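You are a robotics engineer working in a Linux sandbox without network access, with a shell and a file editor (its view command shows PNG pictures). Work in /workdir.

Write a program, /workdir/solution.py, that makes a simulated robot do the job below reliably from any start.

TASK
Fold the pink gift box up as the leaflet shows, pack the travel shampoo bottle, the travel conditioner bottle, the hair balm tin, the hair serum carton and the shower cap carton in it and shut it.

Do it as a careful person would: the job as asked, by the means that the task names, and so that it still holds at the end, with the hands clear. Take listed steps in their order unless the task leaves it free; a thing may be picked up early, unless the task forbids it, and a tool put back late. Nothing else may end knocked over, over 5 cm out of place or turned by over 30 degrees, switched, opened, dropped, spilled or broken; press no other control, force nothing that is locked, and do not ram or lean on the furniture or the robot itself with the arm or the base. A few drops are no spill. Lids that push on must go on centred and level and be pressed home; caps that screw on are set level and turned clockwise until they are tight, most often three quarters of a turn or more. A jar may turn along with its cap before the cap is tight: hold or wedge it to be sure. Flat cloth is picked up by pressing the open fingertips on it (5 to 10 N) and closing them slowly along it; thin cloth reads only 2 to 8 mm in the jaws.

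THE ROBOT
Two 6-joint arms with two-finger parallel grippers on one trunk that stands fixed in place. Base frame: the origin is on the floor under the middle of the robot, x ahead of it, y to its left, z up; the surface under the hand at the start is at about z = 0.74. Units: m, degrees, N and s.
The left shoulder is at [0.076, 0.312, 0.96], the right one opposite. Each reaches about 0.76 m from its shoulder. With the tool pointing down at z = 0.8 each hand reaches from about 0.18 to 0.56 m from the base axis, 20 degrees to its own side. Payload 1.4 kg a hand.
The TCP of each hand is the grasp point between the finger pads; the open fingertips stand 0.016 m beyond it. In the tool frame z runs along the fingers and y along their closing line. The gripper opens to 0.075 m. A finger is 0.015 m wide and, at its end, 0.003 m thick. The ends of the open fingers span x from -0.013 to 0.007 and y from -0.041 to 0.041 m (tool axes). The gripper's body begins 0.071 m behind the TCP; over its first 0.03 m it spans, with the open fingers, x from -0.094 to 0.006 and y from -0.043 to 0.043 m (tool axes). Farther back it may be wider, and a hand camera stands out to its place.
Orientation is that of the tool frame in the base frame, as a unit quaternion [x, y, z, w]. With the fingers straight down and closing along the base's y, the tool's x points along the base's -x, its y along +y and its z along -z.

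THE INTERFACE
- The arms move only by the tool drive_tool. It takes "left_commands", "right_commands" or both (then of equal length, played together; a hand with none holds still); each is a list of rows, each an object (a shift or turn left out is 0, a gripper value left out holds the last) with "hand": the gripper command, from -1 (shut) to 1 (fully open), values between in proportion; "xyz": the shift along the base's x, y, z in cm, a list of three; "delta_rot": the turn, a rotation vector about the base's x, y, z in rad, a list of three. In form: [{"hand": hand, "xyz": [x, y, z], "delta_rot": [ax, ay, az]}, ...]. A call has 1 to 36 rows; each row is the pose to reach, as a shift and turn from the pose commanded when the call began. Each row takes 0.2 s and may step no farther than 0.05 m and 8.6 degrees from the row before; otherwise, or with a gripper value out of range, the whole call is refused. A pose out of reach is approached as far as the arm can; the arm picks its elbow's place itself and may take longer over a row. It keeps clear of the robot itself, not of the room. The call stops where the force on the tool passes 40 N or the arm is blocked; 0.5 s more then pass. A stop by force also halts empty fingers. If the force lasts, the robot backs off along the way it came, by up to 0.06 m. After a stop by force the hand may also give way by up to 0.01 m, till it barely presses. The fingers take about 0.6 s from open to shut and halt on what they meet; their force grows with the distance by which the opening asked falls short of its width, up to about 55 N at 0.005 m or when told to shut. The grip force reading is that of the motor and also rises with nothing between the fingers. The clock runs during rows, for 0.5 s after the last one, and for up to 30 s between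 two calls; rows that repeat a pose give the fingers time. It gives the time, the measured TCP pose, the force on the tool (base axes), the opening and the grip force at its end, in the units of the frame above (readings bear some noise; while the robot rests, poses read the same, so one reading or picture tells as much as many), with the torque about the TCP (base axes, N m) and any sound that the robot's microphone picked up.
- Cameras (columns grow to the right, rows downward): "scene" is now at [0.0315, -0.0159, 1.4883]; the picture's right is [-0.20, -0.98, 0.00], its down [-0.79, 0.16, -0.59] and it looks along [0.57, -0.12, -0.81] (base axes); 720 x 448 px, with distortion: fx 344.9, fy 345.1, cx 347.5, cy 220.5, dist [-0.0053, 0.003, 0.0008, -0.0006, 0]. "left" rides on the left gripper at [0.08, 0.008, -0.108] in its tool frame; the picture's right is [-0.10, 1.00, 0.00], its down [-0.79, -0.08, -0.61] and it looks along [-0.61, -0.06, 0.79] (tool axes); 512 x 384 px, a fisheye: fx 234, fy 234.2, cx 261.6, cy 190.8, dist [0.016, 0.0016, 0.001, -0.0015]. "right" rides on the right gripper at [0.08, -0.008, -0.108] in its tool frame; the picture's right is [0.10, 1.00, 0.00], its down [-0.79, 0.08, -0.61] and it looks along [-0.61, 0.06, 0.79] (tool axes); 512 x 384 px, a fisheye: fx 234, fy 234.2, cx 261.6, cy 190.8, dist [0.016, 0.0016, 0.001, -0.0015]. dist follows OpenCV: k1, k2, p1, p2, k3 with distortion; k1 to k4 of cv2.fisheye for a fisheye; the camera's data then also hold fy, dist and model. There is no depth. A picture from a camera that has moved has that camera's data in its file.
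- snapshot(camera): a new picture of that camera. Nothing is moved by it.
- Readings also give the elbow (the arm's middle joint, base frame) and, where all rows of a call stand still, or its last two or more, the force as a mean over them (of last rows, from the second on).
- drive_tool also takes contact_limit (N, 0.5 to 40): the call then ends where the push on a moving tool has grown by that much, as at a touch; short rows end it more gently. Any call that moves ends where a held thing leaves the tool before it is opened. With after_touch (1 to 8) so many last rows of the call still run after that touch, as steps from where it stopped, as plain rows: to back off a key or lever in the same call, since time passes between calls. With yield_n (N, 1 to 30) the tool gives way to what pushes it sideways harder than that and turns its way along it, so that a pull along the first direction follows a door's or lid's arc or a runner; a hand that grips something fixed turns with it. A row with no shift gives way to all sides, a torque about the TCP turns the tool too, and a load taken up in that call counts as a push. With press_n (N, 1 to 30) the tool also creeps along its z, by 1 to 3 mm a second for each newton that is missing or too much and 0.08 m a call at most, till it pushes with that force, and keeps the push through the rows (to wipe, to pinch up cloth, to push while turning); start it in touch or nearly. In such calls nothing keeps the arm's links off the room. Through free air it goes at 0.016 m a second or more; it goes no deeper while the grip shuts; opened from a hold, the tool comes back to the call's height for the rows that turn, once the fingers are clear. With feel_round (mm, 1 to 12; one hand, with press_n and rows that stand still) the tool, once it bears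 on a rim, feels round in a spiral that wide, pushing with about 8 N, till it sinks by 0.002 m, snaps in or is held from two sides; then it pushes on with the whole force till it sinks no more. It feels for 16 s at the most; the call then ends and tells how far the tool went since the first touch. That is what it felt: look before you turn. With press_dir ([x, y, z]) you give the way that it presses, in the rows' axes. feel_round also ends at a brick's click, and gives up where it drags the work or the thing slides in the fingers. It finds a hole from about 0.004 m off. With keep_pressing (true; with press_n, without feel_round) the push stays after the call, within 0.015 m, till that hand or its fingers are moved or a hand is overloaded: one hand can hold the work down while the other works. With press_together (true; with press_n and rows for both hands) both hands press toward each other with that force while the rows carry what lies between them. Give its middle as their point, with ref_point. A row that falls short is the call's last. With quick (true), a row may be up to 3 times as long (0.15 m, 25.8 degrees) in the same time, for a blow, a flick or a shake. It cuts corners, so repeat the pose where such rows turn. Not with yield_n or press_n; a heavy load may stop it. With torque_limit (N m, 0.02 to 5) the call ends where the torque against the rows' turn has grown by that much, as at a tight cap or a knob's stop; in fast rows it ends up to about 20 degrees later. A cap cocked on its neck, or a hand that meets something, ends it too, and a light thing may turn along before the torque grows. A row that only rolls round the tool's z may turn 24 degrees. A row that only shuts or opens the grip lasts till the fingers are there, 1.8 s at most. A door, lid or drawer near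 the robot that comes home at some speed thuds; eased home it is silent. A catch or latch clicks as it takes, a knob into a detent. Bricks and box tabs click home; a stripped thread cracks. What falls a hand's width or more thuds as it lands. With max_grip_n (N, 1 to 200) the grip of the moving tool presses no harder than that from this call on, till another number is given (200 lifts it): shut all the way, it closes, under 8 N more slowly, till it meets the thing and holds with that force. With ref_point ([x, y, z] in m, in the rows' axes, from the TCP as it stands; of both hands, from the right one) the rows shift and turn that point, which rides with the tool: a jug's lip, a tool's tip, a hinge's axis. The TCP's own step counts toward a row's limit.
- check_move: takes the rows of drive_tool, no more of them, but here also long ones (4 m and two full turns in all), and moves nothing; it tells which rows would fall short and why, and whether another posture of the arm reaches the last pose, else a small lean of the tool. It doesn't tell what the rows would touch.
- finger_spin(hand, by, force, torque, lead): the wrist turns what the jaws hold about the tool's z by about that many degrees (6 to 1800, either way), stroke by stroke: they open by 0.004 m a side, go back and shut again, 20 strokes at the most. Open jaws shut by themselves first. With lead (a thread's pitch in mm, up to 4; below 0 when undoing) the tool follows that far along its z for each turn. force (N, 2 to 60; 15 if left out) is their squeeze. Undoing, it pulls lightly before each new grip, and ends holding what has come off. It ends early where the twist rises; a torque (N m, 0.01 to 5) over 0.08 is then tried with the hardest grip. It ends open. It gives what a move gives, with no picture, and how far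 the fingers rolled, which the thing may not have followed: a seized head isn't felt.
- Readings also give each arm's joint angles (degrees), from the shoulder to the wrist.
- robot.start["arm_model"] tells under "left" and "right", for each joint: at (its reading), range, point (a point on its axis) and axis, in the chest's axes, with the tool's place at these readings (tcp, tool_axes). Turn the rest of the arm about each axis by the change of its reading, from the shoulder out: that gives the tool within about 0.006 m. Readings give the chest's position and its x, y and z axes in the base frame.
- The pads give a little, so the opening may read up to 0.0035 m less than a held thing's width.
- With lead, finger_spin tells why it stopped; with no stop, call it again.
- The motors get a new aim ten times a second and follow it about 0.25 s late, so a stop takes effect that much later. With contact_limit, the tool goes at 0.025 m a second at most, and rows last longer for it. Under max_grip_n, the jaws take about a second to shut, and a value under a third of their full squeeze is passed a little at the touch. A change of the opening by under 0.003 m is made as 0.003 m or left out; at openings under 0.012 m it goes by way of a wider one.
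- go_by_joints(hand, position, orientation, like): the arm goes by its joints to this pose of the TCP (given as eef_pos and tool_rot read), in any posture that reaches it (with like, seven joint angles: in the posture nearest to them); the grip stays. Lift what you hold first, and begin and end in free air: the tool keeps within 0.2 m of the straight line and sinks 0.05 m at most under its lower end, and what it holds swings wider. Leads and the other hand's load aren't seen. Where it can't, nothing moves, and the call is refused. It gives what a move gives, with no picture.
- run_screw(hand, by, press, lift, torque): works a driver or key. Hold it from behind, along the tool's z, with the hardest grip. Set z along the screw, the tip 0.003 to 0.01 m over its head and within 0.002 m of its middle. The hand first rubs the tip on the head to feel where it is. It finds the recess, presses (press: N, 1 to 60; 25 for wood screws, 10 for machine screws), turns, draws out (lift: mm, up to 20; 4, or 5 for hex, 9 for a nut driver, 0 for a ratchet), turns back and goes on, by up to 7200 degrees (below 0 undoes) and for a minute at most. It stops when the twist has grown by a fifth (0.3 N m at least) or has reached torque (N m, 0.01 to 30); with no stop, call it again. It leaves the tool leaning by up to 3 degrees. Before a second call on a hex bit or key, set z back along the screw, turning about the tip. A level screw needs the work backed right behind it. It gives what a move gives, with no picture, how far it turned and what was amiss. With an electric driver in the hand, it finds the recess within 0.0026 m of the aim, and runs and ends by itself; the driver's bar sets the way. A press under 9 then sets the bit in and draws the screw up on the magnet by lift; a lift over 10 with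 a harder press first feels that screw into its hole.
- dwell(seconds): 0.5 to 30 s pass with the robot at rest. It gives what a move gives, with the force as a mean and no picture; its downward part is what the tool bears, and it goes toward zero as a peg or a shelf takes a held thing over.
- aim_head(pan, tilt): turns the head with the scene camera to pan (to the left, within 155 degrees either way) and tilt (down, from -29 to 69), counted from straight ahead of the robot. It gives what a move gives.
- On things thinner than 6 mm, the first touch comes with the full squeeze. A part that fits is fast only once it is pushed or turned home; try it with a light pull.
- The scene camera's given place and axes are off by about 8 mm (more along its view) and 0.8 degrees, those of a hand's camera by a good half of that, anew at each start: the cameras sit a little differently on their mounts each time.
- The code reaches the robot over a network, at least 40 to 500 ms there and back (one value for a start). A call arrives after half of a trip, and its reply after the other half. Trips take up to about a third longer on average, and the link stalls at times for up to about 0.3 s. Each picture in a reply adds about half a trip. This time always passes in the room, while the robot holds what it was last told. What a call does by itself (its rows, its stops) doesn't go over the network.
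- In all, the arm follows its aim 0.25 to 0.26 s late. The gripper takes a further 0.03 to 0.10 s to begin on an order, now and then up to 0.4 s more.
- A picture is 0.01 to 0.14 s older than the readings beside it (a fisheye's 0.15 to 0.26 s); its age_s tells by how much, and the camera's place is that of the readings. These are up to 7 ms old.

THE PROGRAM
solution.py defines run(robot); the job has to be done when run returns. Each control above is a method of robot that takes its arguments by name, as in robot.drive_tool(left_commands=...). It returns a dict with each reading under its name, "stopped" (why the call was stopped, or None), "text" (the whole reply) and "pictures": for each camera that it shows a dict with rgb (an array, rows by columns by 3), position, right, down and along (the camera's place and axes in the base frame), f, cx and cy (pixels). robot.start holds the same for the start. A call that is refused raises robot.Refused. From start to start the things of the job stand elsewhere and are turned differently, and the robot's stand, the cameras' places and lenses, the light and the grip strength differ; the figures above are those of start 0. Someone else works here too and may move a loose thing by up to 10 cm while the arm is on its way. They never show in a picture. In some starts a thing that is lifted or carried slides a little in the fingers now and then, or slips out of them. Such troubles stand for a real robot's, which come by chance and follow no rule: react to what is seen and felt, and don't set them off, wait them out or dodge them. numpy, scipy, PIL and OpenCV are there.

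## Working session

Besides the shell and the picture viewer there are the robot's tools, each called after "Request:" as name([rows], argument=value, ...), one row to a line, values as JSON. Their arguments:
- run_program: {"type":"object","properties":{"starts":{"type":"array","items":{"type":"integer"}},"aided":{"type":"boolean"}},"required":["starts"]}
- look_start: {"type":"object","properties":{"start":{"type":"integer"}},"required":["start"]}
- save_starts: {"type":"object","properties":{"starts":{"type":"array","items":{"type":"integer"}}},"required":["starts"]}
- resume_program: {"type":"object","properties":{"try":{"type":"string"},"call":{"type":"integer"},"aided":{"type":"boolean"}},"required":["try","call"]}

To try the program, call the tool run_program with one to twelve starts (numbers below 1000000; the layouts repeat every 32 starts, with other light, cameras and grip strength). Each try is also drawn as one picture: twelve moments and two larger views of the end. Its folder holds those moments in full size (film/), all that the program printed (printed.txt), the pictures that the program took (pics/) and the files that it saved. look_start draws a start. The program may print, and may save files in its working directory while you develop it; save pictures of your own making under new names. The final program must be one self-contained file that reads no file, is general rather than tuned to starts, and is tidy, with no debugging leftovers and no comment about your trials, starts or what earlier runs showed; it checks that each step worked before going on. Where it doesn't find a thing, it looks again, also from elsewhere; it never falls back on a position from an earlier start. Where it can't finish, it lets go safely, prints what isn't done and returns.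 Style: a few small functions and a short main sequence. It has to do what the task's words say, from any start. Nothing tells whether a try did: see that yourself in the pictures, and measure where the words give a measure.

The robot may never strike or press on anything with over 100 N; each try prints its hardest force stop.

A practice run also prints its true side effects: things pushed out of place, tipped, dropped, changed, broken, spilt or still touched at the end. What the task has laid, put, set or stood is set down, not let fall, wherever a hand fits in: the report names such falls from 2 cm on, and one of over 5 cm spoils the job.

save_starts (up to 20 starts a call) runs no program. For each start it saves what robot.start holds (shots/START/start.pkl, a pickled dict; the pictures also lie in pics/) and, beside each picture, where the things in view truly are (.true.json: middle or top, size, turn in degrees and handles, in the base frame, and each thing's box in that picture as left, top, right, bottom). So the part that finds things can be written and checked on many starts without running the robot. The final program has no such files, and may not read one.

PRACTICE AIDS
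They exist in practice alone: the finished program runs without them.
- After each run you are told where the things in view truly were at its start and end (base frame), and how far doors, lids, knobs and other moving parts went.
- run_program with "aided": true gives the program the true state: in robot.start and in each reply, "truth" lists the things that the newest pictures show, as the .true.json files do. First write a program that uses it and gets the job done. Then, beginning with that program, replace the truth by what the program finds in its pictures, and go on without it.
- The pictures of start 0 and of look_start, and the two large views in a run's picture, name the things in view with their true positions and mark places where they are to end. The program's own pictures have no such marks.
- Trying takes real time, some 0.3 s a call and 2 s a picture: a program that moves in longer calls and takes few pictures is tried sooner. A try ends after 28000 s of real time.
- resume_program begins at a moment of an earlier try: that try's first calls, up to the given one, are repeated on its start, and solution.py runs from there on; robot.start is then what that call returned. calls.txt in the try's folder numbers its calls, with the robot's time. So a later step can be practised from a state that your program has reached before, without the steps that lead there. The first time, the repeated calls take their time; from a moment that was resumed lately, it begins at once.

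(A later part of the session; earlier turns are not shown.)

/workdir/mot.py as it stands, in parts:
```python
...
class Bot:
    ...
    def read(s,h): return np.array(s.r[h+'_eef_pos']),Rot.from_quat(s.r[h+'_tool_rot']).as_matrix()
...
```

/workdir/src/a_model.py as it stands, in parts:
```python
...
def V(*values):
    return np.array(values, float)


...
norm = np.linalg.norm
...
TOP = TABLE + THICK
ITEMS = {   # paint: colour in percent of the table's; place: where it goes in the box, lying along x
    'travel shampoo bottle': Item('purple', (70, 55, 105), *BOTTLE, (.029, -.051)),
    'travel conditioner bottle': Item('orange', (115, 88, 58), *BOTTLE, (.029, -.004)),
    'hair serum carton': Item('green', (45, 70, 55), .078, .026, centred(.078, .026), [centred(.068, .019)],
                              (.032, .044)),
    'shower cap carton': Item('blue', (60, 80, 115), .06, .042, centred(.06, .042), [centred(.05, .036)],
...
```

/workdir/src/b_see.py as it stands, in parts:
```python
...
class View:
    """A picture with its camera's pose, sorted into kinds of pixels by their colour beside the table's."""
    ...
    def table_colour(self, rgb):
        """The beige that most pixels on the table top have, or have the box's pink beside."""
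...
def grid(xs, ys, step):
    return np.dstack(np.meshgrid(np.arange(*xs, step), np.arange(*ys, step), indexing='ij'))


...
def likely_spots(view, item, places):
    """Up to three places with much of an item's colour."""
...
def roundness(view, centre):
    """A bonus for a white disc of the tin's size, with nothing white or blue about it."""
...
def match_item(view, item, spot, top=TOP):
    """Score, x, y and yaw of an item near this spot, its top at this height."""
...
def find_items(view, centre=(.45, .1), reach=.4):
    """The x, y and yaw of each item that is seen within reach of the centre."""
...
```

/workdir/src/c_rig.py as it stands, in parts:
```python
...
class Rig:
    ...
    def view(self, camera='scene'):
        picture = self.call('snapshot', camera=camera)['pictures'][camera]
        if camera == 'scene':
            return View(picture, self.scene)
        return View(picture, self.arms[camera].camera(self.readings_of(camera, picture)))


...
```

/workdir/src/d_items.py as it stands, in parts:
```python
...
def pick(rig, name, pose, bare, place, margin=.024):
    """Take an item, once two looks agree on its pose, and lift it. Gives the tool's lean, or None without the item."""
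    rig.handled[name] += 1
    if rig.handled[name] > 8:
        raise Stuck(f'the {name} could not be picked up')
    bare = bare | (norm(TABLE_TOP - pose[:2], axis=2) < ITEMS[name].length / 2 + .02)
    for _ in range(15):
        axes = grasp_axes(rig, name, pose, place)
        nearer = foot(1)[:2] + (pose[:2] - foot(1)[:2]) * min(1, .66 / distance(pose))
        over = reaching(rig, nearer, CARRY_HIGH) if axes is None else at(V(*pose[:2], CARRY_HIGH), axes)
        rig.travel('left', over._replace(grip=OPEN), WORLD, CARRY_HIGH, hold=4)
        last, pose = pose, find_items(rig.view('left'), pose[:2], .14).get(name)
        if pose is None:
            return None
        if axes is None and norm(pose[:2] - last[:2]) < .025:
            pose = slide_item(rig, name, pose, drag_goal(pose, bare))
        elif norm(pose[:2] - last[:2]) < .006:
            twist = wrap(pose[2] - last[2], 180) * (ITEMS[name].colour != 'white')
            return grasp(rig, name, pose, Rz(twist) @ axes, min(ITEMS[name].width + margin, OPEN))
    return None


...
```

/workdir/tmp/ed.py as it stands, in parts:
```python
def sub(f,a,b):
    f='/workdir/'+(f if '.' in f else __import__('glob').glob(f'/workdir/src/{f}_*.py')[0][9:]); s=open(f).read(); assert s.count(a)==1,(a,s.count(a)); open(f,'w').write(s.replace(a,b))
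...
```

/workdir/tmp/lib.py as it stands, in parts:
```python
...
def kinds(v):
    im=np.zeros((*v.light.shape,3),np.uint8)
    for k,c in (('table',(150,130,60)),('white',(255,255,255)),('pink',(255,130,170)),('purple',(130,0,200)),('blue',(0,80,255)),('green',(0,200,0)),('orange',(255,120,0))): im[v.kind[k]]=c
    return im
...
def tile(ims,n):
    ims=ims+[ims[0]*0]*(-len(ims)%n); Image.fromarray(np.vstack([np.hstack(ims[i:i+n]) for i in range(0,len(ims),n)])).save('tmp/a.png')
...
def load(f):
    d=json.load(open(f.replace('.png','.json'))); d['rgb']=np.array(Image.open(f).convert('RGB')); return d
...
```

View /workdir/tmp/a.png

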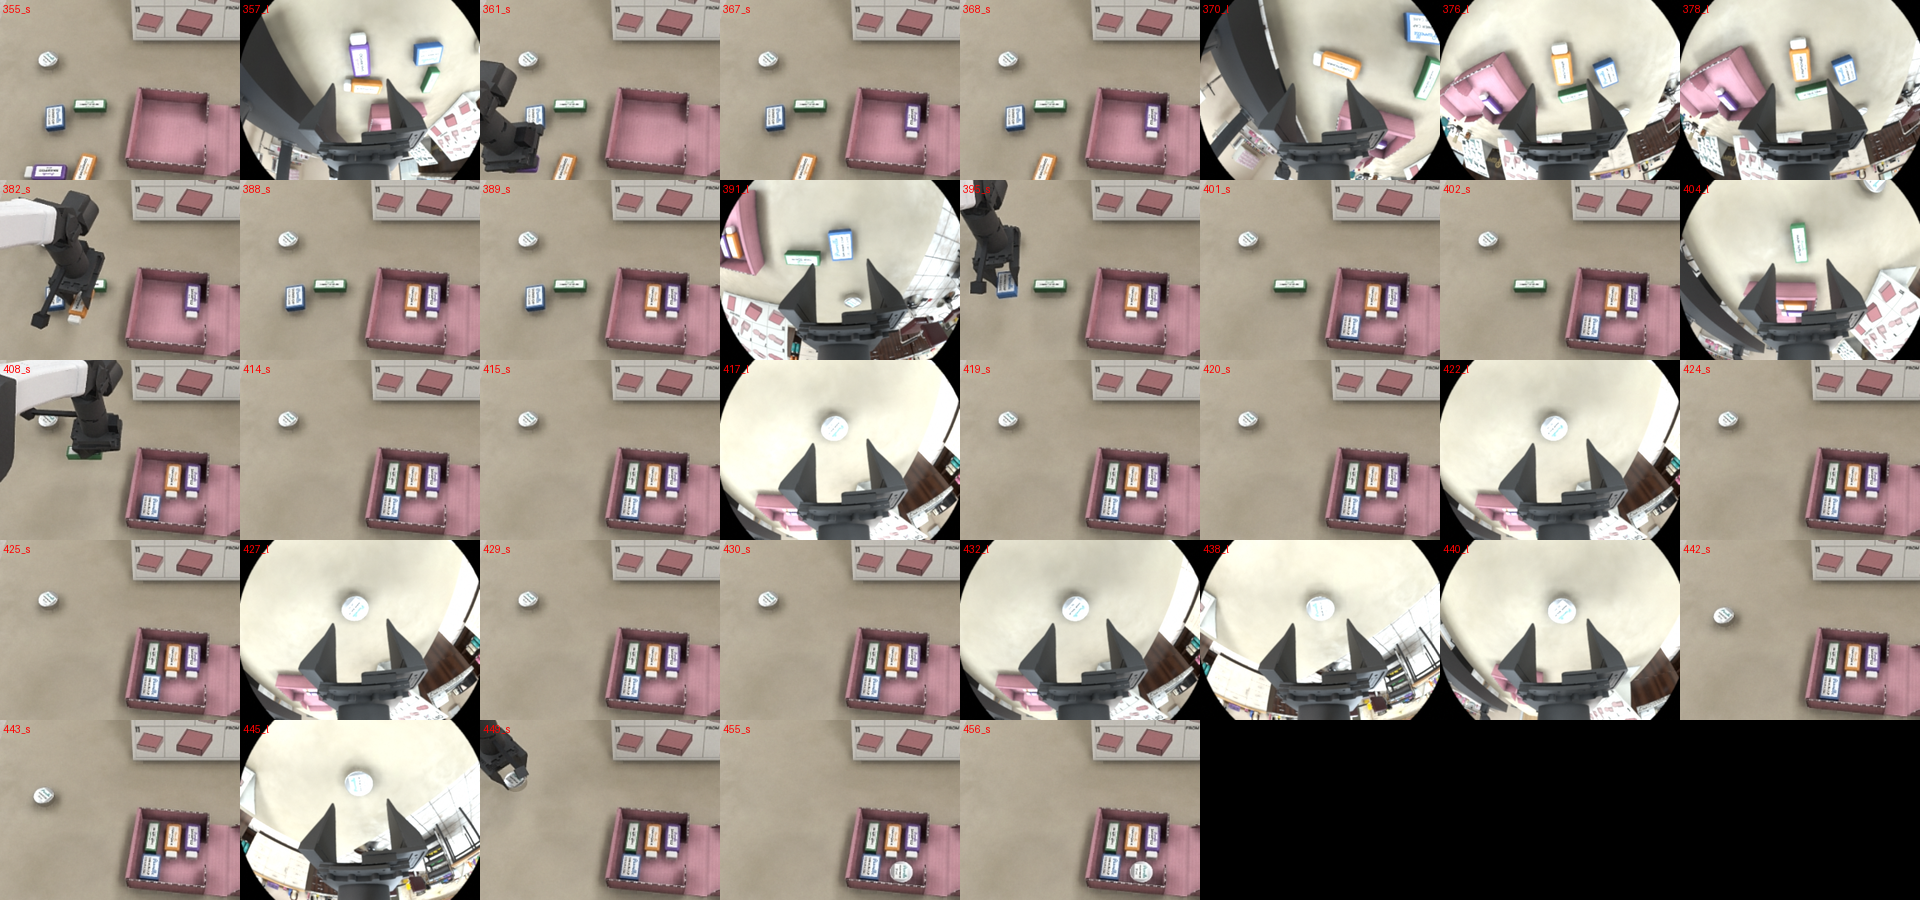

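View /workdir/tmp/b.png

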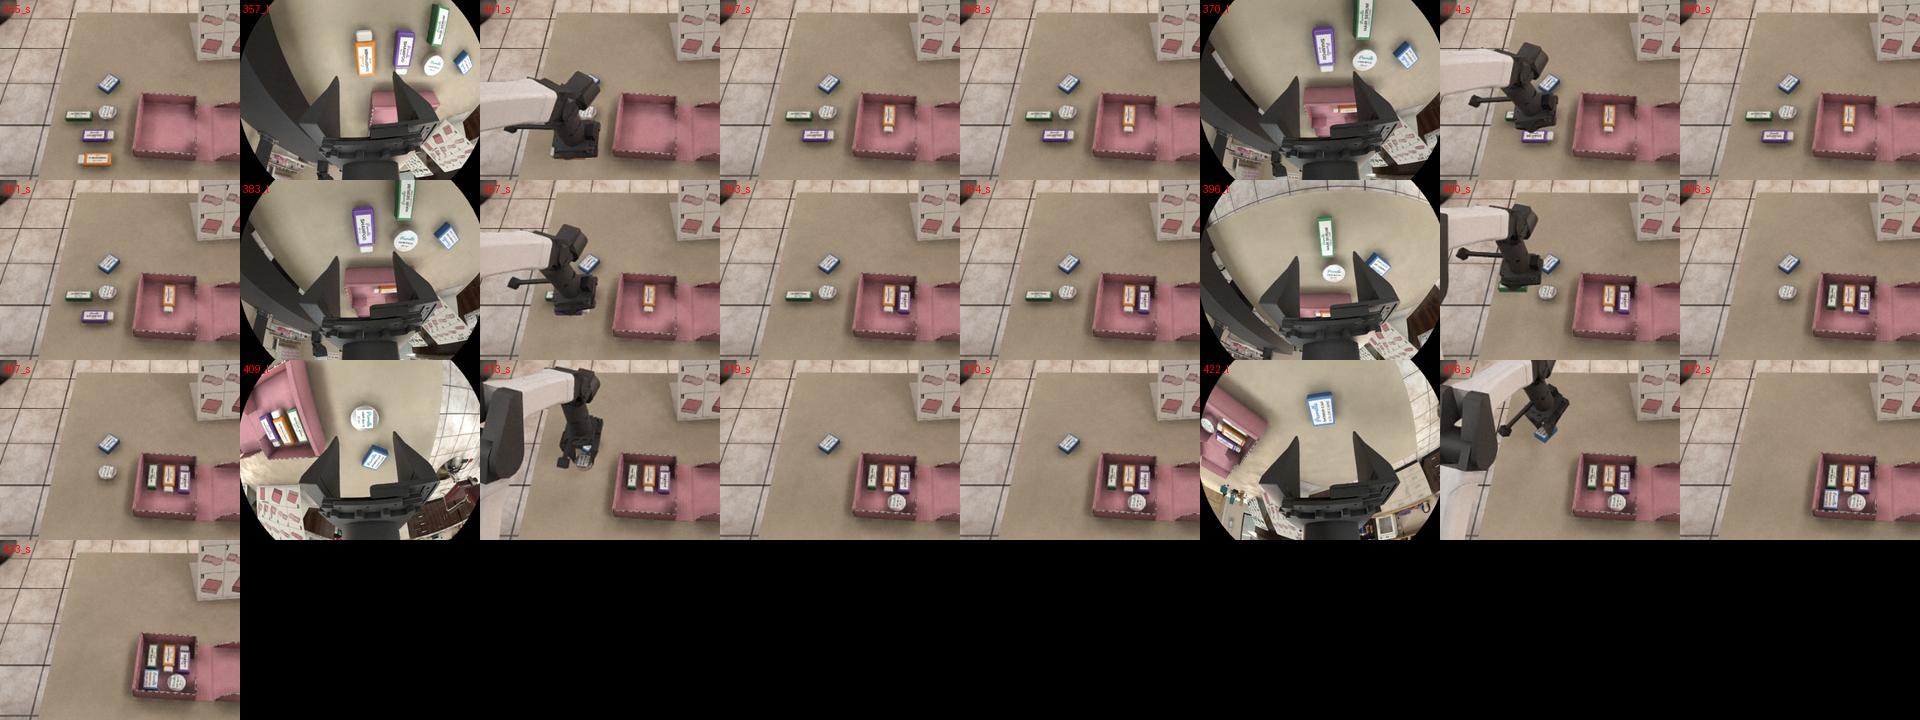

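```bash
cd /workdir && sed -n 196,300p solution.py; sed -n 373,397p solution.py; sed -n 434,503p solution.py
```

```text
def centred(length, width):
    return rectangle(-length / 2, length / 2, -width / 2, width / 2)


Item = namedtuple('Item', 'colour paint length width body labels place')
BOTTLE = (.09, .036, rectangle(-.045, .028, -.018, .018),
          [rectangle(-.036, .02, -.012, .012), rectangle(.03, .045, -.012, .012)])
THICK = .02                                     # of the items
TOP = TABLE + THICK
ITEMS = {   # paint: colour in percent of the table's; place: where it goes in the box, lying along x
    'travel shampoo bottle': Item('purple', (70, 55, 105), *BOTTLE, (.029, -.051)),
    'travel conditioner bottle': Item('orange', (115, 88, 58), *BOTTLE, (.029, -.004)),
    'hair serum carton': Item('green', (45, 70, 55), .078, .026, centred(.078, .026), [centred(.068, .019)],
                              (.032, .044)),
    'shower cap carton': Item('blue', (60, 80, 115), .06, .042, centred(.06, .042), [centred(.05, .036)],
                              (-.046, .042)),
    'hair balm tin': Item('white', (98, 104, 116), .051, .051,
                          [(.0255 * cos(a), .0255 * sin(a)) for a in range(0, 360, 10)], [centred(.038, .032)],
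                          (-.049, -.03))}


def finger_shape():
    """The open fingers as their camera sees them, in tool axes from the fingertips."""
    high = np.arange(0, .041, .002)
    thick = np.interp(high, (0, .01, .02, .03, .04), (.0031, .005, .0066, .0091, .0137))
    outer = np.c_[.006 + 0 * high, OPEN / 2 + thick, -high]
    inner = np.c_[-.0063 - .867 * high, OPEN / 2 + .0377 * high, -high]
    return [(np.r_[outer[::-1], [(.006, OPEN / 2 + .001, .0003)], inner] * (1, s, 1), NONE) for s in (1, -1)]


# ---------------------------------------------------------------- seeing

HUES = {'pink': (-35, 33), 'purple': (42, 85), 'blue': (115, 160), 'green': (195, 250), 'orange': (275, 322)}


class View:
    """A picture with its camera's pose, sorted into kinds of pixels by their colour beside the table's."""

    def __init__(self, picture, pose=None):
        self.lens = picture
        self.place, self.axes = pose or camera_pose(picture)
        rgb = cv2.GaussianBlur(picture['rgb'].astype(np.float32), (0, 0), .6) + 4
        rgb /= self.table_colour(rgb)
        self.light = rgb.mean(2)
        red, blue = np.log(rgb[..., 0] / rgb[..., 1]), np.log(rgb[..., 2] / rgb[..., 1])
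        hue, strength = heading((red + .06, blue - .14)), np.hypot(red + .06, blue - .14)
        self.kind = {name: ((hue - a) % 360 < b - a) & (strength > (.16 if name == 'pink' else .28))
                     & (self.light > .15) for name, (a, b) in HUES.items()}
        plain = np.hypot(red, blue) < .085
        self.kind.update(table=plain & (self.light > .42), dark=self.light < .52, bright=self.light > .52,
                         white=(strength < .085) & ~plain & (self.light > .85))
        glare = picture['rgb'][..., 0] > 248
        self.kind['pink'] |= glare & (blue > .15) & (red > -.05)
        self.kind['table'] |= glare & (abs(blue) < .08)
        self.rgb = rgb
        self.pinkness = rgb[..., 0] + rgb[..., 2] - 2 * rgb[..., 1]

    def table_colour(self, rgb):
        """The beige that most pixels on the table top have, or have the box's pink beside."""
        seen = self.from_above(rgb, grid((.24, .6), (-.45, .3), .006), TABLE).reshape(-1, 3) + 1e-6
        seen = seen[seen.mean(1) > max(80, .55 * np.percentile(seen.mean(1), 90))]
        tints, bins = np.log(seen[:, ::2] / seen[:, 1:2]), grid((-.5, .5), (-.5, .5), .01)
        counts = cv2.GaussianBlur(np.histogram2d(*tints.T, 100, [(-.505, .495)] * 2)[0], (0, 0), 2.5)
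        votes = (counts + np.roll(counts, (-21, -18), (0, 1))) * np.exp(-30 * norm(bins - (.07, -.14), axis=2) ** 2)
        beige = norm(tints - bins.reshape(-1, 2)[votes.argmax()], axis=1) < .08
        return np.median(seen[beige], 0) if beige.sum() > 30 else V(185, 172, 150)

    def pixels(self, points):
        x, y, z = ((points - self.place) @ self.axes).T
        k = self.lens['dist']
        if self.lens['model'] == 'fisheye':
            r = np.hypot(x, y) + 1e-12
            t = np.arctan2(r, z)
            u = np.stack([x, y]) * np.minimum(t, 1.6) * np.polyval([*k[::-1], 1], np.minimum(t, 1.2) ** 2) / r
        else:
            x, y = np.stack([x, y]) / np.maximum(z, .05)
            r2 = x * x + y * y
            u = np.stack([x, y]) * (1 + k[0] * r2 + k[1] * r2 ** 2 + 2 * k[2] * y + 2 * k[3] * x)
            u += np.stack([k[3] * r2, k[2] * r2])
        return u.T * (self.lens['f'], self.lens['fy']) + (self.lens['cx'], self.lens['cy'])

    def from_above(self, image, places, height):
        """The image as it falls on a level grid of places."""
        points = np.dstack([places, np.full(places.shape[:2], height)])
        u = self.pixels(points.reshape(-1, 3)).reshape(places.shape).astype(np.float32)
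        return cv2.remap(image.astype(np.float32), u, None, cv2.INTER_LINEAR)

    def cover(self, shape):
        """The pixels that the shape covers."""
        mask = np.zeros(self.light.shape, np.uint8)
        for points, half in shape:
            for level in (-1, 0, 1):
                cv2.fillPoly(mask, [np.int32(self.pixels(points + level * half) * 16)], 1, shift=4)
        return mask

    def match(self, shape):
        """Pink less table among the pixels that the shape covers."""
        inside = self.cover(shape) > 0
        return int(self.kind['pink'][inside].sum()) - int(self.kind['table'][inside].sum())


def camera_pose(picture):
    return V(*picture['position']), V(picture['right'], picture['down'], picture['along']).T


def paint(layers, places):
    """A template on a grid of places from (outline, colour) layers, on a ground of the first colour."""
    step = places[1, 0, 0] - places[0, 0, 0]
    image = np.zeros((*places.shape[:2], len(layers[0][1])), np.uint8) + np.uint8(layers[0][1])
    for corners, colour in layers[1:]:
        corners = (V(*corners)[:, :2] - places[0, 0])[:, ::-1] / step
        cv2.fillPoly(image, [np.int32(corners * 16)], colour, shift=4)
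    return np.float32(image)


def best_match(view, image, height, centre, reach, step, template_of, yaws, method):
    """Score, x, y and yaw of the level template that suits the image best, within reach of the centre."""
    found = []
    for yaw in yaws:
        Q = Rz(yaw)[:2, :2]
        template, own = template_of(Q)
        places = grid(*[(own[0, 0, i] - reach, own[-1, -1, i] + reach) for i in (0, 1)], step)
        score = cv2.matchTemplate(view.from_above(image, places @ Q.T + centre, height), template, method)
        at = np.unravel_index(score.argmax(), score.shape)
        found.append((score[at], *(centre + Q @ (places[at] - own[0, 0])), yaw))
    return max(found)




def likely_spots(view, item, places):
    """Up to three places with much of an item's colour."""
    def blurred(kind, size):
        return cv2.GaussianBlur(view.from_above(view.kind[kind], places, TOP), (0, 0), size / .003)

    score = blurred(item.colour, .013) - .015
    if item.colour == 'white':
        score += blurred('table', .035) + blurred('pink', .035) - blurred('white', .035) - .6
        score -= 8 * sum(blurred(colour, .012) for colour in HUES if colour != 'pink')
    peaks = (score > 0) & (score == cv2.dilate(score, np.ones((25, 25))))
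    return places[peaks][np.argsort(-score[peaks])[:3]]


def roundness(view, centre):
    """A bonus for a white disc of the tin's size, with nothing white or blue about it."""
    def ring(kind, *radii):
        points = V(*[(*(centre + r * V(cos(a), sin(a))), TOP) for r in radii for a in range(0, 360, 10)])
        return sample(view.kind[kind], view.pixels(points)).mean()

    return .3 * (ring('white', .017, .02, .022) - 3 * ring('white', .033, .036) - 2 * ring('blue', .022, .026) - .7)


def match_item(view, item, spot, top=TOP):
    """Score, x, y and yaw of an item near this spot, its top at this height."""
    own = grid(*[(-size / 2 - .009, size / 2 + .01) for size in (item.length, item.width)], .0015)
    sides = (view.place[:2] - spot) / (view.place[2] - top + .02) * (.008 if item.colour == 'white' else .02)
    contrast = V((2, -2, 0), (0, -2, 2), (1 / 3, 1 / 3, 1 / 3)).T

    def template(Q):
        layers = [(V(*item.body) + k * sides @ Q, tuple(.7 * V(*item.paint))) for k in (1, .5)]
        layers += [(item.body, item.paint)] + [(corners, (120, 127, 143)) for corners in item.labels]
        return np.float32(cv2.GaussianBlur(paint([(None, (82, 82, 82))] + layers, own), (0, 0), 1) @ contrast), own

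    image, best = np.float32(view.rgb @ contrast), (0, *spot, 0)
    for reach, turns in ((.04, np.arange(0, 360, 12)), (.008, np.arange(-10, 11, 2))):
        best = best_match(view, image, top, V(*best[1:3]), reach, .0015, template, best[3] + turns,
                          cv2.TM_CCOEFF_NORMED)
    return best[0] + (item.colour == 'white') * roundness(view, best[1:3]), *best[1:]


def match_either_way(view, item, spot):
    """The match of an item that lies flat, or else on its narrow side."""
    flat = match_item(view, item, spot)
    if flat[0] > .7 or item.colour == 'white':
        return flat
    rolled = item._replace(width=THICK, body=V(*item.body) * (1, THICK / item.width), labels=[])
    score, *pose = match_item(view, rolled, spot, TABLE + item.width)
    return max(flat, (score - .1, *pose))


def find_items(view, centre=(.45, .1), reach=.4):
    """The x, y and yaw of each item that is seen within reach of the centre."""
    places = centre + grid((-reach, reach), (-reach, reach), .003)
    matches = [(match_either_way(view, item, spot), name) for name, item in ITEMS.items()
               for spot in likely_spots(view, item, places)]
    found = {}
    for (score, *pose), name in sorted(matches, reverse=True):
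        if score > .62 and name not in found and all(norm(other[:2] - pose[:2]) > .03 for other in found.values()):
            found[name] = V(*pose)
    return found


# ---------------------------------------------------------------- moving

Waypoint = namedtuple('Waypoint', 'tip axes grip force torque')
WORLD = V(0, 0, 0)                              # a frame on the table, like the box's: x, y and yaw
PLATFORM = V(.19, 0, .89)                       # the upper front edge of what the arms stand on
HAND = ((.09, 0, -.135, .045), (-.085, .035, -.097, .015), (-.085, -.035, -.097, .015))    # as balls in tool axes
```

```bash
cd /workdir && ls src tmp | head -120; cat mk; sed -n 703,722p solution.py; cat runs/081_start69/pics/417_left.json
```

```text
src:
a_model.py
b_see.py
c_rig.py
d_items.py
e_hold.py
f_fold.py
g_shut.py
h_main.py

tmp:
a.png
b.png
chroma.py
e.py
e1.py
e2.py
e3.py
ed.py
fits.pkl
g1.py
k1.py
lib.py
lint.py
m1
m1.py
m2
o1.py
o2.py
p1.py
packsheet.py
probe_fit.py
probe_make.py
q1.py
q2.py
q3.py
s1.py
s2.py
sheet0.png
sheet1.png
t1.py
t2.py
t3.py
t4.py
tin.pkl
v1.py
v2.py
v3.py
v4.py
v5.py
v6.py
v7.py
v8.py
x.py
x1.py
#!/usr/bin/env python3
"""./mk [-f] [-r 'RUN:START:STEP[.TRY][:LAST] ...'] [-l LAST]: build solution.py from src/ (-f: final, without logging); with -r it begins at that step"""
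import argparse,glob,pickle,py_compile,base64
p=argparse.ArgumentParser(); p.add_argument('-f',action='store_true'); p.add_argument('-r'); p.add_argument('-l',type=int); p.add_argument('-x'); a=p.parse_args()
src=''.join(open(f).read() for f in sorted(glob.glob('src/[a-z]_*.py'))); st={}
for spec in (a.r or '').split():
    r,s,step,*last=spec.split(':'); run=glob.glob(f'runs/{r}*_start{s}')[0]; step,_,k=step.partition('.'); found=[]
    with open(run+'/data.pkl','rb') as f:
        try:
            while 1:
                x=pickle.load(f)
                if x[0]=='state' and x[1]==int(step): found.append(x)
        except EOFError: pass
    x=found[int(k or 0)]; t=[l for l in open(run+'/log.txt') if l.startswith(f'== {step} ') and f'call {x[2]} ' in l][0].split('robot ')[1].split('s')[0]
    st[float(t)]=(base64.b64encode(x[3]),int(step),int(last[0]) if last else a.l); print(run,'call',x[2],'time',t)
if a.x: src+=open(a.x).read()
if not a.f: src+=f'STATES={st!r}; LAST={a.l}\n'+open('dev.py').read()
open('solution.py','w').write(src); py_compile.compile('solution.py',doraise=True)
            self.travel(hand, at(PARK[hand], axes, OPEN), WORLD, clear)

    def readings_of(self, hand, picture):
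        """The joint readings at which a hand's picture was taken."""
        (place, axes), (offset, mount) = camera_pose(picture), self.arms[hand].camera(None, np.zeros(22))
        R = Rotation.from_matrix(axes @ mount.T).as_matrix()
        return inverse(SIDE[hand], place - R @ offset, R)

    def view(self, camera='scene'):
        picture = self.call('snapshot', camera=camera)['pictures'][camera]
        if camera == 'scene':
            return View(picture, self.scene)
        return View(picture, self.arms[camera].camera(self.readings_of(camera, picture)))


# ---------------------------------------------------------------- calibrating the arms on the flat blank

LIKELY = np.r_[np.zeros(14), .8, 1, np.zeros(6)]
DOUBT = np.r_[[2.2] * 6, 1, 1, .1, [10] * 3, .2, .3, .5, 1, [4] * 3, [.5] * 3]

{"position": [0.5704, 0.4025, 0.9317], "right": [0.986, 0.0525, 0.1583], "down": [-0.0597, -0.7755, 0.6285], "along": [0.1558, -0.6292, -0.7615], "f": 234.0, "cx": 261.6, "cy": 190.8, "fy": 234.2, "dist": [0.016, 0.0016, 0.001, -0.0015], "model": "fisheye", "age_s": 0.22}
```

```bash
cd /workdir && cat > tmp/y1.py <<'E'
exec(open('tmp/lib.py').read())
item=ITEMS['hair balm tin']; ims=[]
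for n in (417,422,427,432,438,440,445):
    p=load(f'runs/081_start69/pics/{n}_left.png'); v=View(p)
    # tin roughly at the picture's spot
    c=V(.58,.27)
    places=c+grid((-.14,.14),(-.14,.14),.003)
    sp=likely_spots(v,item,places)
    rgb=cv2.GaussianBlur(p['rgb'].astype(np.float32),(0,0),.6)+4
    print(n,'table',v.table_colour(rgb),[ (np.round(s,3).tolist(),round(match_item(v,item,s)[0],2), round(roundness(v,V(*match_item(v,item,s)[1:3])),2)) for s in sp])
    ims+=[p['rgb'][40:240,160:360],kinds(v)[40:240,160:360]]
tile([cv2.resize(i,(300,300),interpolation=cv2.INTER_NEAREST) for i in ims],6)
E
python3 tmp/y1.py
```

```text
417 table [258.6 258.3 240.9] [([0.581, 0.322], np.float64(0.51), np.float64(-0.17)), ([0.44, 0.409], np.float64(0.13), np.float64(-0.21)), ([0.719, 0.409], np.float64(0.13), np.float64(-0.21))]
422 table [249.8 247.3 228.8] [([0.584, 0.319], np.float64(0.56), np.float64(-0.17)), ([0.44, 0.409], np.float64(0.13), np.float64(-0.21)), ([0.719, 0.409], np.float64(0.13), np.float64(-0.21))]
427 table [253.4 250.7 232. ] [([0.584, 0.319], np.float64(0.55), np.float64(-0.15)), ([0.44, 0.409], np.float64(0.13), np.float64(-0.21)), ([0.719, 0.409], np.float64(0.13), np.float64(-0.21))]
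432 table [238.4 235.9 218.2] [([0.584, 0.319], np.float64(0.6), np.float64(-0.15)), ([0.44, 0.409], np.float64(0.13), np.float64(-0.21)), ([0.719, 0.409], np.float64(0.13), np.float64(-0.21))]
438 table [256.9 253.3 232.8] [([0.548, 0.316], np.float64(0.75), np.float64(0.02)), ([0.674, 0.13], np.float64(0.3), np.float64(-0.21)), ([0.674, 0.136], np.float64(0.3), np.float64(-0.21))]
440 table [248.5 245.2 226.5] [([0.536, 0.322], np.float64(0.55), np.float64(-0.16)), ([0.719, 0.409], np.float64(0.1), np.float64(-0.21)), ([0.44, 0.409], np.float64(0.07), np.float64(-0.21))]
445 table [258.1 254.9 234.4] [([0.554, 0.31], np.float64(0.65), np.float64(-0.07)), ([0.68, 0.13], np.float64(0.32), np.float64(-0.21)), ([0.68, 0.136], np.float64(0.32), np.float64(-0.21))]
```

View /workdir/tmp/a.png

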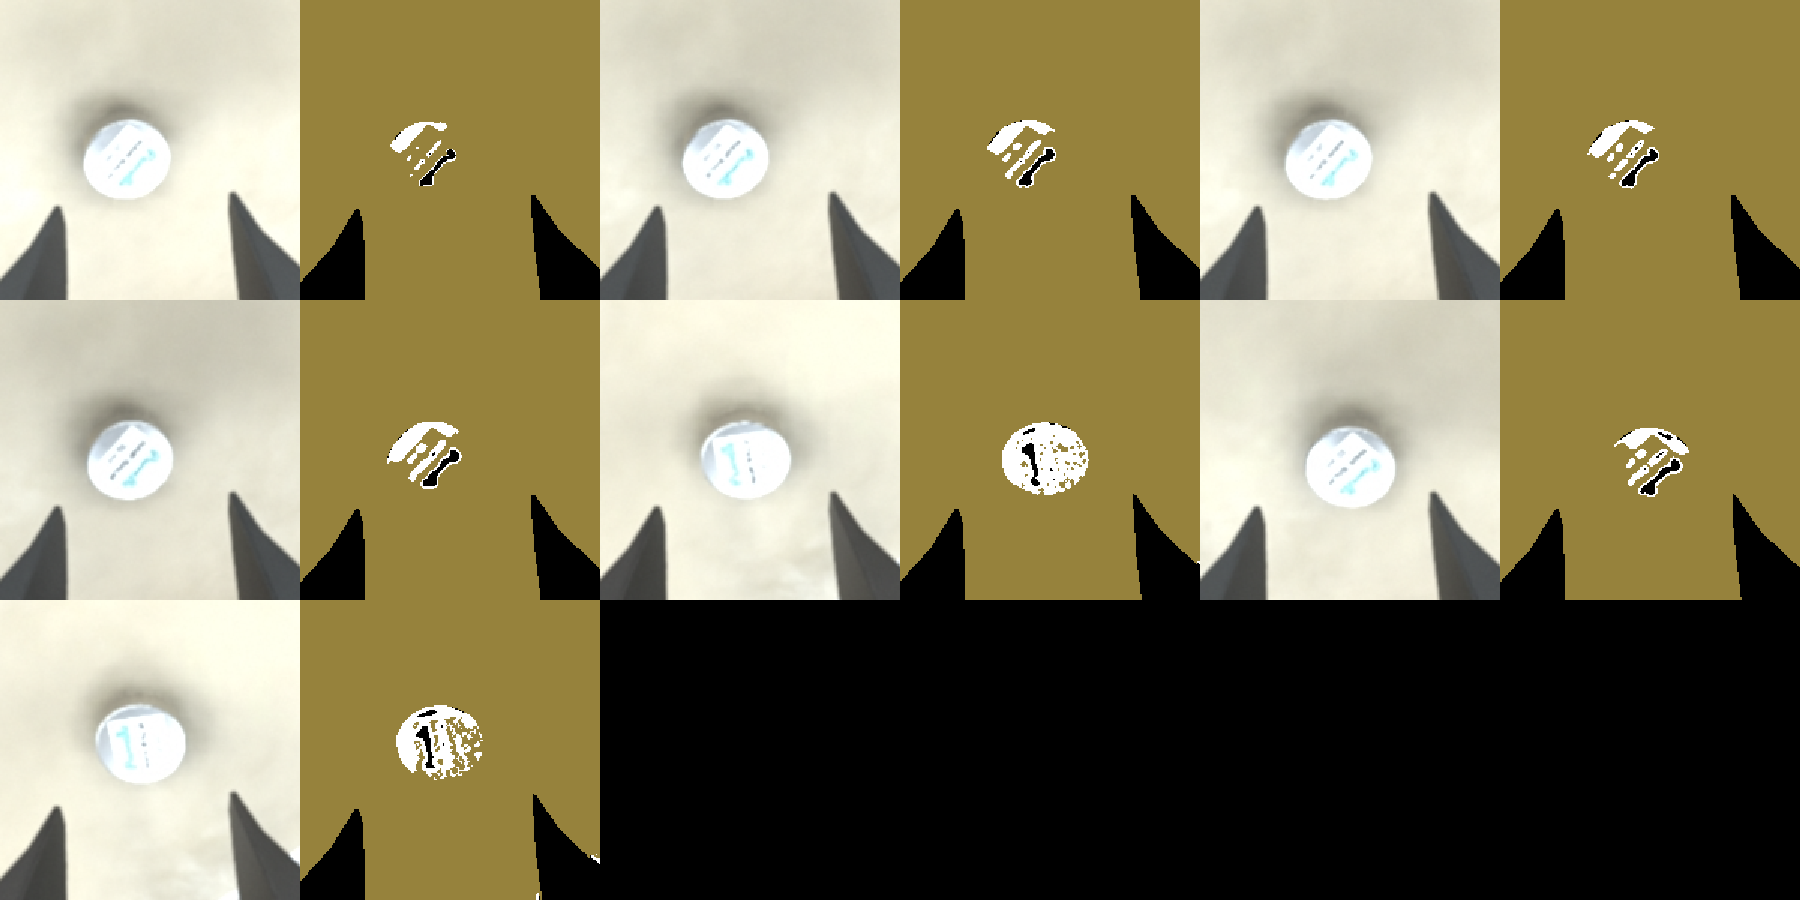

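```bash
cd /workdir && cat tmp/ed.py && python3 - <<'E'
exec(open('tmp/ed.py').read())
E
cat > tmp/y2.py <<'E'
exec(open('tmp/lib.py').read())
from multiprocessing import Pool
cv2.setNumThreads(1)
def job(f):
    p=load(f); v=View(p); c=(v.place+v.axes[:,2]*(TOP-v.place[2])/v.axes[2,2])[:2] if 'left' in f else (.45,.1)
    r=.14 if 'left' in f else .4
    a=find_items(v,c,r)
    blown=p['rgb'].min(2)>249
    if not blown.any(): return f,a,a,0
    v.kind['white']=v.kind['white']|blown
    return f,a,find_items(v,c,r),blown.mean()
fs=[]
for run in sorted(glob.glob('runs/08[01]_start*')):
    L=sorted(glob.glob(run+'/pics/*.png')); k=[f.split('_')[-1][0] for f in L]
    if 'r' not in k: continue
    lr=max(i for i,c in enumerate(k) if c=='r')
    fs+=[f for i,f in enumerate(L) if i>lr and (k[i]=='l' or k[i+1:i+2]==['l'])]+[f for i,f in enumerate(L) if 14<i<26 and k[i]!='r']
print(len(fs))
with Pool(os.cpu_count()) as P: R=P.map(job,fs)
for f,a,b,m in R:
    d=[(n,'lost') for n in a if n not in b]+[(n,'new',b[n].round(3).tolist()) for n in b if n not in a]+[(n,'moved',a[n].round(3).tolist(),b[n].round(3).tolist()) for n in a if n in b and norm(a[n][:2]-b[n][:2])>.002]
    if d: print(f,round(m,3),d)
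E
nproc; time python3 tmp/y2.py
```

```text
def sub(f,a,b):
    f='/workdir/'+(f if '.' in f else __import__('glob').glob(f'/workdir/src/{f}_*.py')[0][9:]); s=open(f).read(); assert s.count(a)==1,(a,s.count(a)); open(f,'w').write(s.replace(a,b))
def cut(f,a,z,b):
    "replace from a up to (not including) z; z=None: to the end"
    f='/workdir/'+(f if '.' in f else __import__('glob').glob(f'/workdir/src/{f}_*.py')[0][9:]); s=open(f).read(); assert s.count(a)==1,(a,s.count(a)); i=s.index(a); j=len(s) if z is None else s.index(z,i+1); open(f,'w').write(s[:i]+b+s[j:])
2
599
Still running in the background as job /tmp/bash_jobs.1000/d8bc5de5a96f (pid 16647).
```

```bash
cat /tmp/bash_jobs.1000/d8bc5de5a96f/stdout | tail -n +7 | cut -c1-220; cat /tmp/bash_jobs.1000/d8bc5de5a96f/stderr
```

```text
599
runs/081_start69/pics/417_left.png 0.08 [('hair balm tin', 'new', [0.589, 0.307, 8.0])]
runs/081_start69/pics/422_left.png 0.065 [('hair balm tin', 'new', [0.59, 0.307, 12.0])]
runs/081_start69/pics/427_left.png 0.067 [('hair balm tin', 'new', [0.59, 0.307, 192.0])]
runs/081_start69/pics/432_left.png 0.051 [('hair balm tin', 'new', [0.589, 0.307, 16.0])]
runs/081_start69/pics/440_left.png 0.033 [('hair balm tin', 'new', [0.535, 0.307, -2.0])]

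real	17m52.040s
user	33m21.347s
sys	0m28.336s
```

```bash
cd /workdir && python3 - <<'E'
exec(open('tmp/ed.py').read())
sub('b',"""        self.kind['table'] |= glare & (abs(blue) < .08)
""","""        self.kind['table'] |= glare & (abs(blue) < .08)
        self.kind['white'] |= picture['rgb'].min(2) > 249
""")
sub('d','''    """Take an item, once two looks agree on its pose, and lift it. Gives the tool's lean, or None without the item."""
''','''    """Take an item, once two looks agree on its pose, and lift it. Gives the tool's lean, or None without the item.

    Where the hand's camera keeps missing an item that the scene camera shows, the scene camera's look has to do."""
''')
sub('d',"""    for _ in range(15):
        axes = grasp_axes""","""    for look in range(15):
        axes = grasp_axes""")
sub('d',"""        last, pose = pose, find_items(rig.view('left'), pose[:2], .14).get(name)
""","""        otherwise = pose if look == 0 and rig.handled[name] > 3 else None
        last, pose = pose, find_items(rig.view('left'), pose[:2], .14).get(name, otherwise)
""")
E
./mk && cat sm | head -40; cat dev.py | head -80
```

```text
#!/usr/bin/env python3
"""./sm RUN: steps of each start, tersely"""
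import sys,glob,re
for d in sorted(glob.glob(f'runs/{sys.argv[1]}*_start*'),key=lambda d:int(d.split('start')[1].split('_')[0])):
    out=[]; prev={}; k=None
    for l in open(d+'/log.txt'):
        if m:=re.match(r'== (\d+) ',l): k=m[1]; out.append(f'|{k}')
        elif l.startswith('== ->'):
            now=dict(re.findall(r'([A-Z]+)(-?\d+)',l[11:])); ch=[a+b for a,b in now.items() if abs(int(b)-int(prev.get(a,0)))>9 or (a in('RW','LW','FL') and abs(int(b)-int(prev.get(a,0)))>3)]; prev=now
            out.append(('' if 'True' in l else 'FAIL ')+' '.join(ch))
        elif l.startswith('== end'): out.append(' '.join(l.split()[1:6]))
        elif 'STOP' in l: out.append('S' if 'left the tool' not in l else 's')
        elif 'REFUSED' in l: out.append('R')
        elif 'out of reach' in l: out.append('o')
        elif 'CRASH' in l: out.append('CRASH')
    print(d.split('/')[1],re.sub(r' +',' ',' '.join(out)).replace(' |','|'))


# ================================================================ practice logging
import pickle, sys, time as _time, traceback, base64
LOG=open('log.txt','w')
def log(*a): print(*a,file=LOG,flush=True)
np.set_printoptions(precision=1,suppress=True,linewidth=220)
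SHORT={'right side':'RS','left side':'LS','right front ear':'RF','left front ear':'LF','right back ear':'RB','left back ear':'LB','front wall':'FW','wall top':'WT','inner wall':'IW','back wall':'BW','lid':'LID','right lid wing':'RW','left lid wing':'LW','lid flap':'FL'}
MINE={'near side':'RS','far side':'LS','near front ear':'RF','far front ear':'LF','near back ear':'RB','far back ear':'LB','front':'FW','top':'WT','inner':'IW','back':'BW','lid':'LID','near wing':'RW','far wing':'LW','flap':'FL'}
D=dict(n=0,T={},shown={},t0=_time.time(),frames={})
def ints(v): return '['+' '.join(str(int(round(x))) for x in v)+']'
def dump(*x):
    with open('data.pkl','ab') as f: pickle.dump(x,f)
def _where():
    f=[x for x in traceback.extract_stack() if x.filename==_where.__code__.co_filename and not x.name.startswith('_') and x.name not in('run','call','play','move','<module>','<lambda>','<listcomp>')]
    return '>'.join(x.name for x in f[-2:])+f':{f[-1].lineno}' if f else ''
def _truth(rig,reply):
    out=[]; S=D['shown']
    for t in reply.get('truth',[]):
        k=t['name'].replace('pink gift box','box').replace('box ',''); D['T'][k]=t
        if k=='box':
            v=V(*(V(*t['centre'])-placed(rig.box)[0])@placed(rig.box)[1]*1000,wrap(t['yaw']-180-rig.box[2]),t['tilt'])
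            if abs(v-S.get(k,99)).max()>1.4: S[k]=v; out.append('box'+ints(v))
        elif k in SHORT and 'now' in t:
            if abs(t['now']-S.get(k,0))>1.9: S[k]=t['now']; out.append(f"{SHORT[k]}{t['now']:.0f}")
        elif k in ITEMS:
            v=V(*(V(*t['centre'])-(0,0,.75))*1000,t['yaw'],t['tilt'])
            if abs(v-S.get(k,999)).max()>2.5: S[k]=v; out.append(ITEMS[k].colour+ints(v))
    t,b=D['T'].get('lid'),D['T'].get('box')
    if t and b and t in reply.get('truth',[]):
        p=Rz(b['yaw']-180).T@(V(*t['centre'])-b['centre']); a=np.arange(-20,110,.5)
        v=a[np.hypot(BACK_Y-WALL*cos(a)-.0815*cos(a+t['now'])-p[1],WALL*sin(a)+.0815*sin(a+t['now'])-p[2]).argmin()]-b['tilt']
        if abs(v-S.get('bw',0))>1.9: S['bw']=v; out.append(f'bw{v:.0f}')
    return ' '.join(out)
_call=Rig.call
def _logged(rig,control,**a):
    D['n']+=1
    try: reply=_call(rig,control,**a)
    except rig.robot.Refused as e: log(D['n'],_where(),'REFUSED',str(e)[:150]); D['n']-=1; raise
    hands=[h for h in SIDE if h+'_commands' in a or a.get('hand')==h]; Q=placed(rig.box)[1]
    s=' '.join(f"{h[0]}{ints(rig.lag(h)*1000)}a{norm(rotvec(rig.pose(h,WORLD)[1]@rig.arms[h].aim[1].T)):.0f}F{ints(-Q.T@rig.reply[h+'_contact_force'])}o{rig.opening(h)*1000:.0f}" for h in hands)
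    notes=[l[:110] for l in reply['text'].split('\n') if re.search('heard|short',l)]+(['STOP '+reply['stopped'][:80]] if reply.get('stopped') else [])
    log(D['n'],f"{rig.reply['time']:.0f}s",_where(),a.get('camera',''),s,'|',_truth(rig,reply),*notes)
    return reply
Rig.call=_logged
def _spy(name,show):
    f=globals()[name]
    def _g(*a,**k):
        r=f(*a,**k); m=show(r,*a,**k)
        if m: log('  =',name,m)
        return r
    globals()[name]=_g
def _items(r,view,*a,**k):
    return ' '.join(ITEMS[n].colour+(ints([*(p[:2]-D['T'][n]['centre'][:2])*1000,wrap(p[2]-D['T'][n]['yaw'],180)*(ITEMS[n].colour!='white')]) if n in D['T'] else ints(p*(1000,1000,1))) for n,p in r.items()) or 'none'
_spy('find_items',_items)
def _cal(r,rig,hand,*a):
    arm=rig.arms[hand]; dump('cal',hand,arm.errors,arm.sightings); res=[]
    for q,place,axes,W in arm.sightings:
        p,R=arm.camera(q); res.append(f"{'f' if q is None else ''}{norm(p-place)*1000:.0f}/{norm(rotvec(R@axes.T)):.1f}")
    return f"{hand} {arm.errors} "+' '.join(res)
_spy('calibrate',_cal)
_spy('refit_camera',lambda r,*a:f"{ints(r.values[:3]*1000)} {r.values[3:]} n{r.count}")
if 'locate' in globals():
    def _loc(r,rig,*names,**k):
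        t=D['T'].get('box')
        if not t: return f"{rig.box*(1000,1000,1)} "+' '.join(f"{MINE[n]}{rig.folds[n]:.0f}" for n in names)
        inv={v:k for k,v in SHORT.items()}; dump('loc',D['n'],rig.box,dict(rig.folds),names,D['T'],rig.scene)
        return 'err'+ints([*(rig.box[:2]-t['centre'][:2])@Rz(rig.box[2])[:2,:2]*1000,wrap(rig.box[2]+180-t['yaw'])])+' '+' '.join(f"{MINE[n]}{rig.folds[n]:.0f}/{D['T'].get(inv[MINE[n]],{}).get('now',-99):.0f}" for n in names)
    _spy('locate',_loc)
_spy('recognise',lambda r,rig,*a:f'{r} {a[r]}')
_init=Rig.__init__
def _start(rig,robot):
    _init(rig,robot); D['rig']=rig
    STEPS[:]=STEPS[:LAST]
    if robot.start['time']>1:
        STATE,first,last=STATES[min(STATES,key=lambda t:abs(t-robot.start['time']))]; STEPS[:]=_ALL[first:last]
        s=pickle.loads(base64.b64decode(STATE)); D['n']=s.pop('n')
        for h,a in s.pop('arms').items(): rig.arms[h].__dict__.update(a)
        rig.__dict__.update(s)
    log(_truth(rig,robot.start))
```

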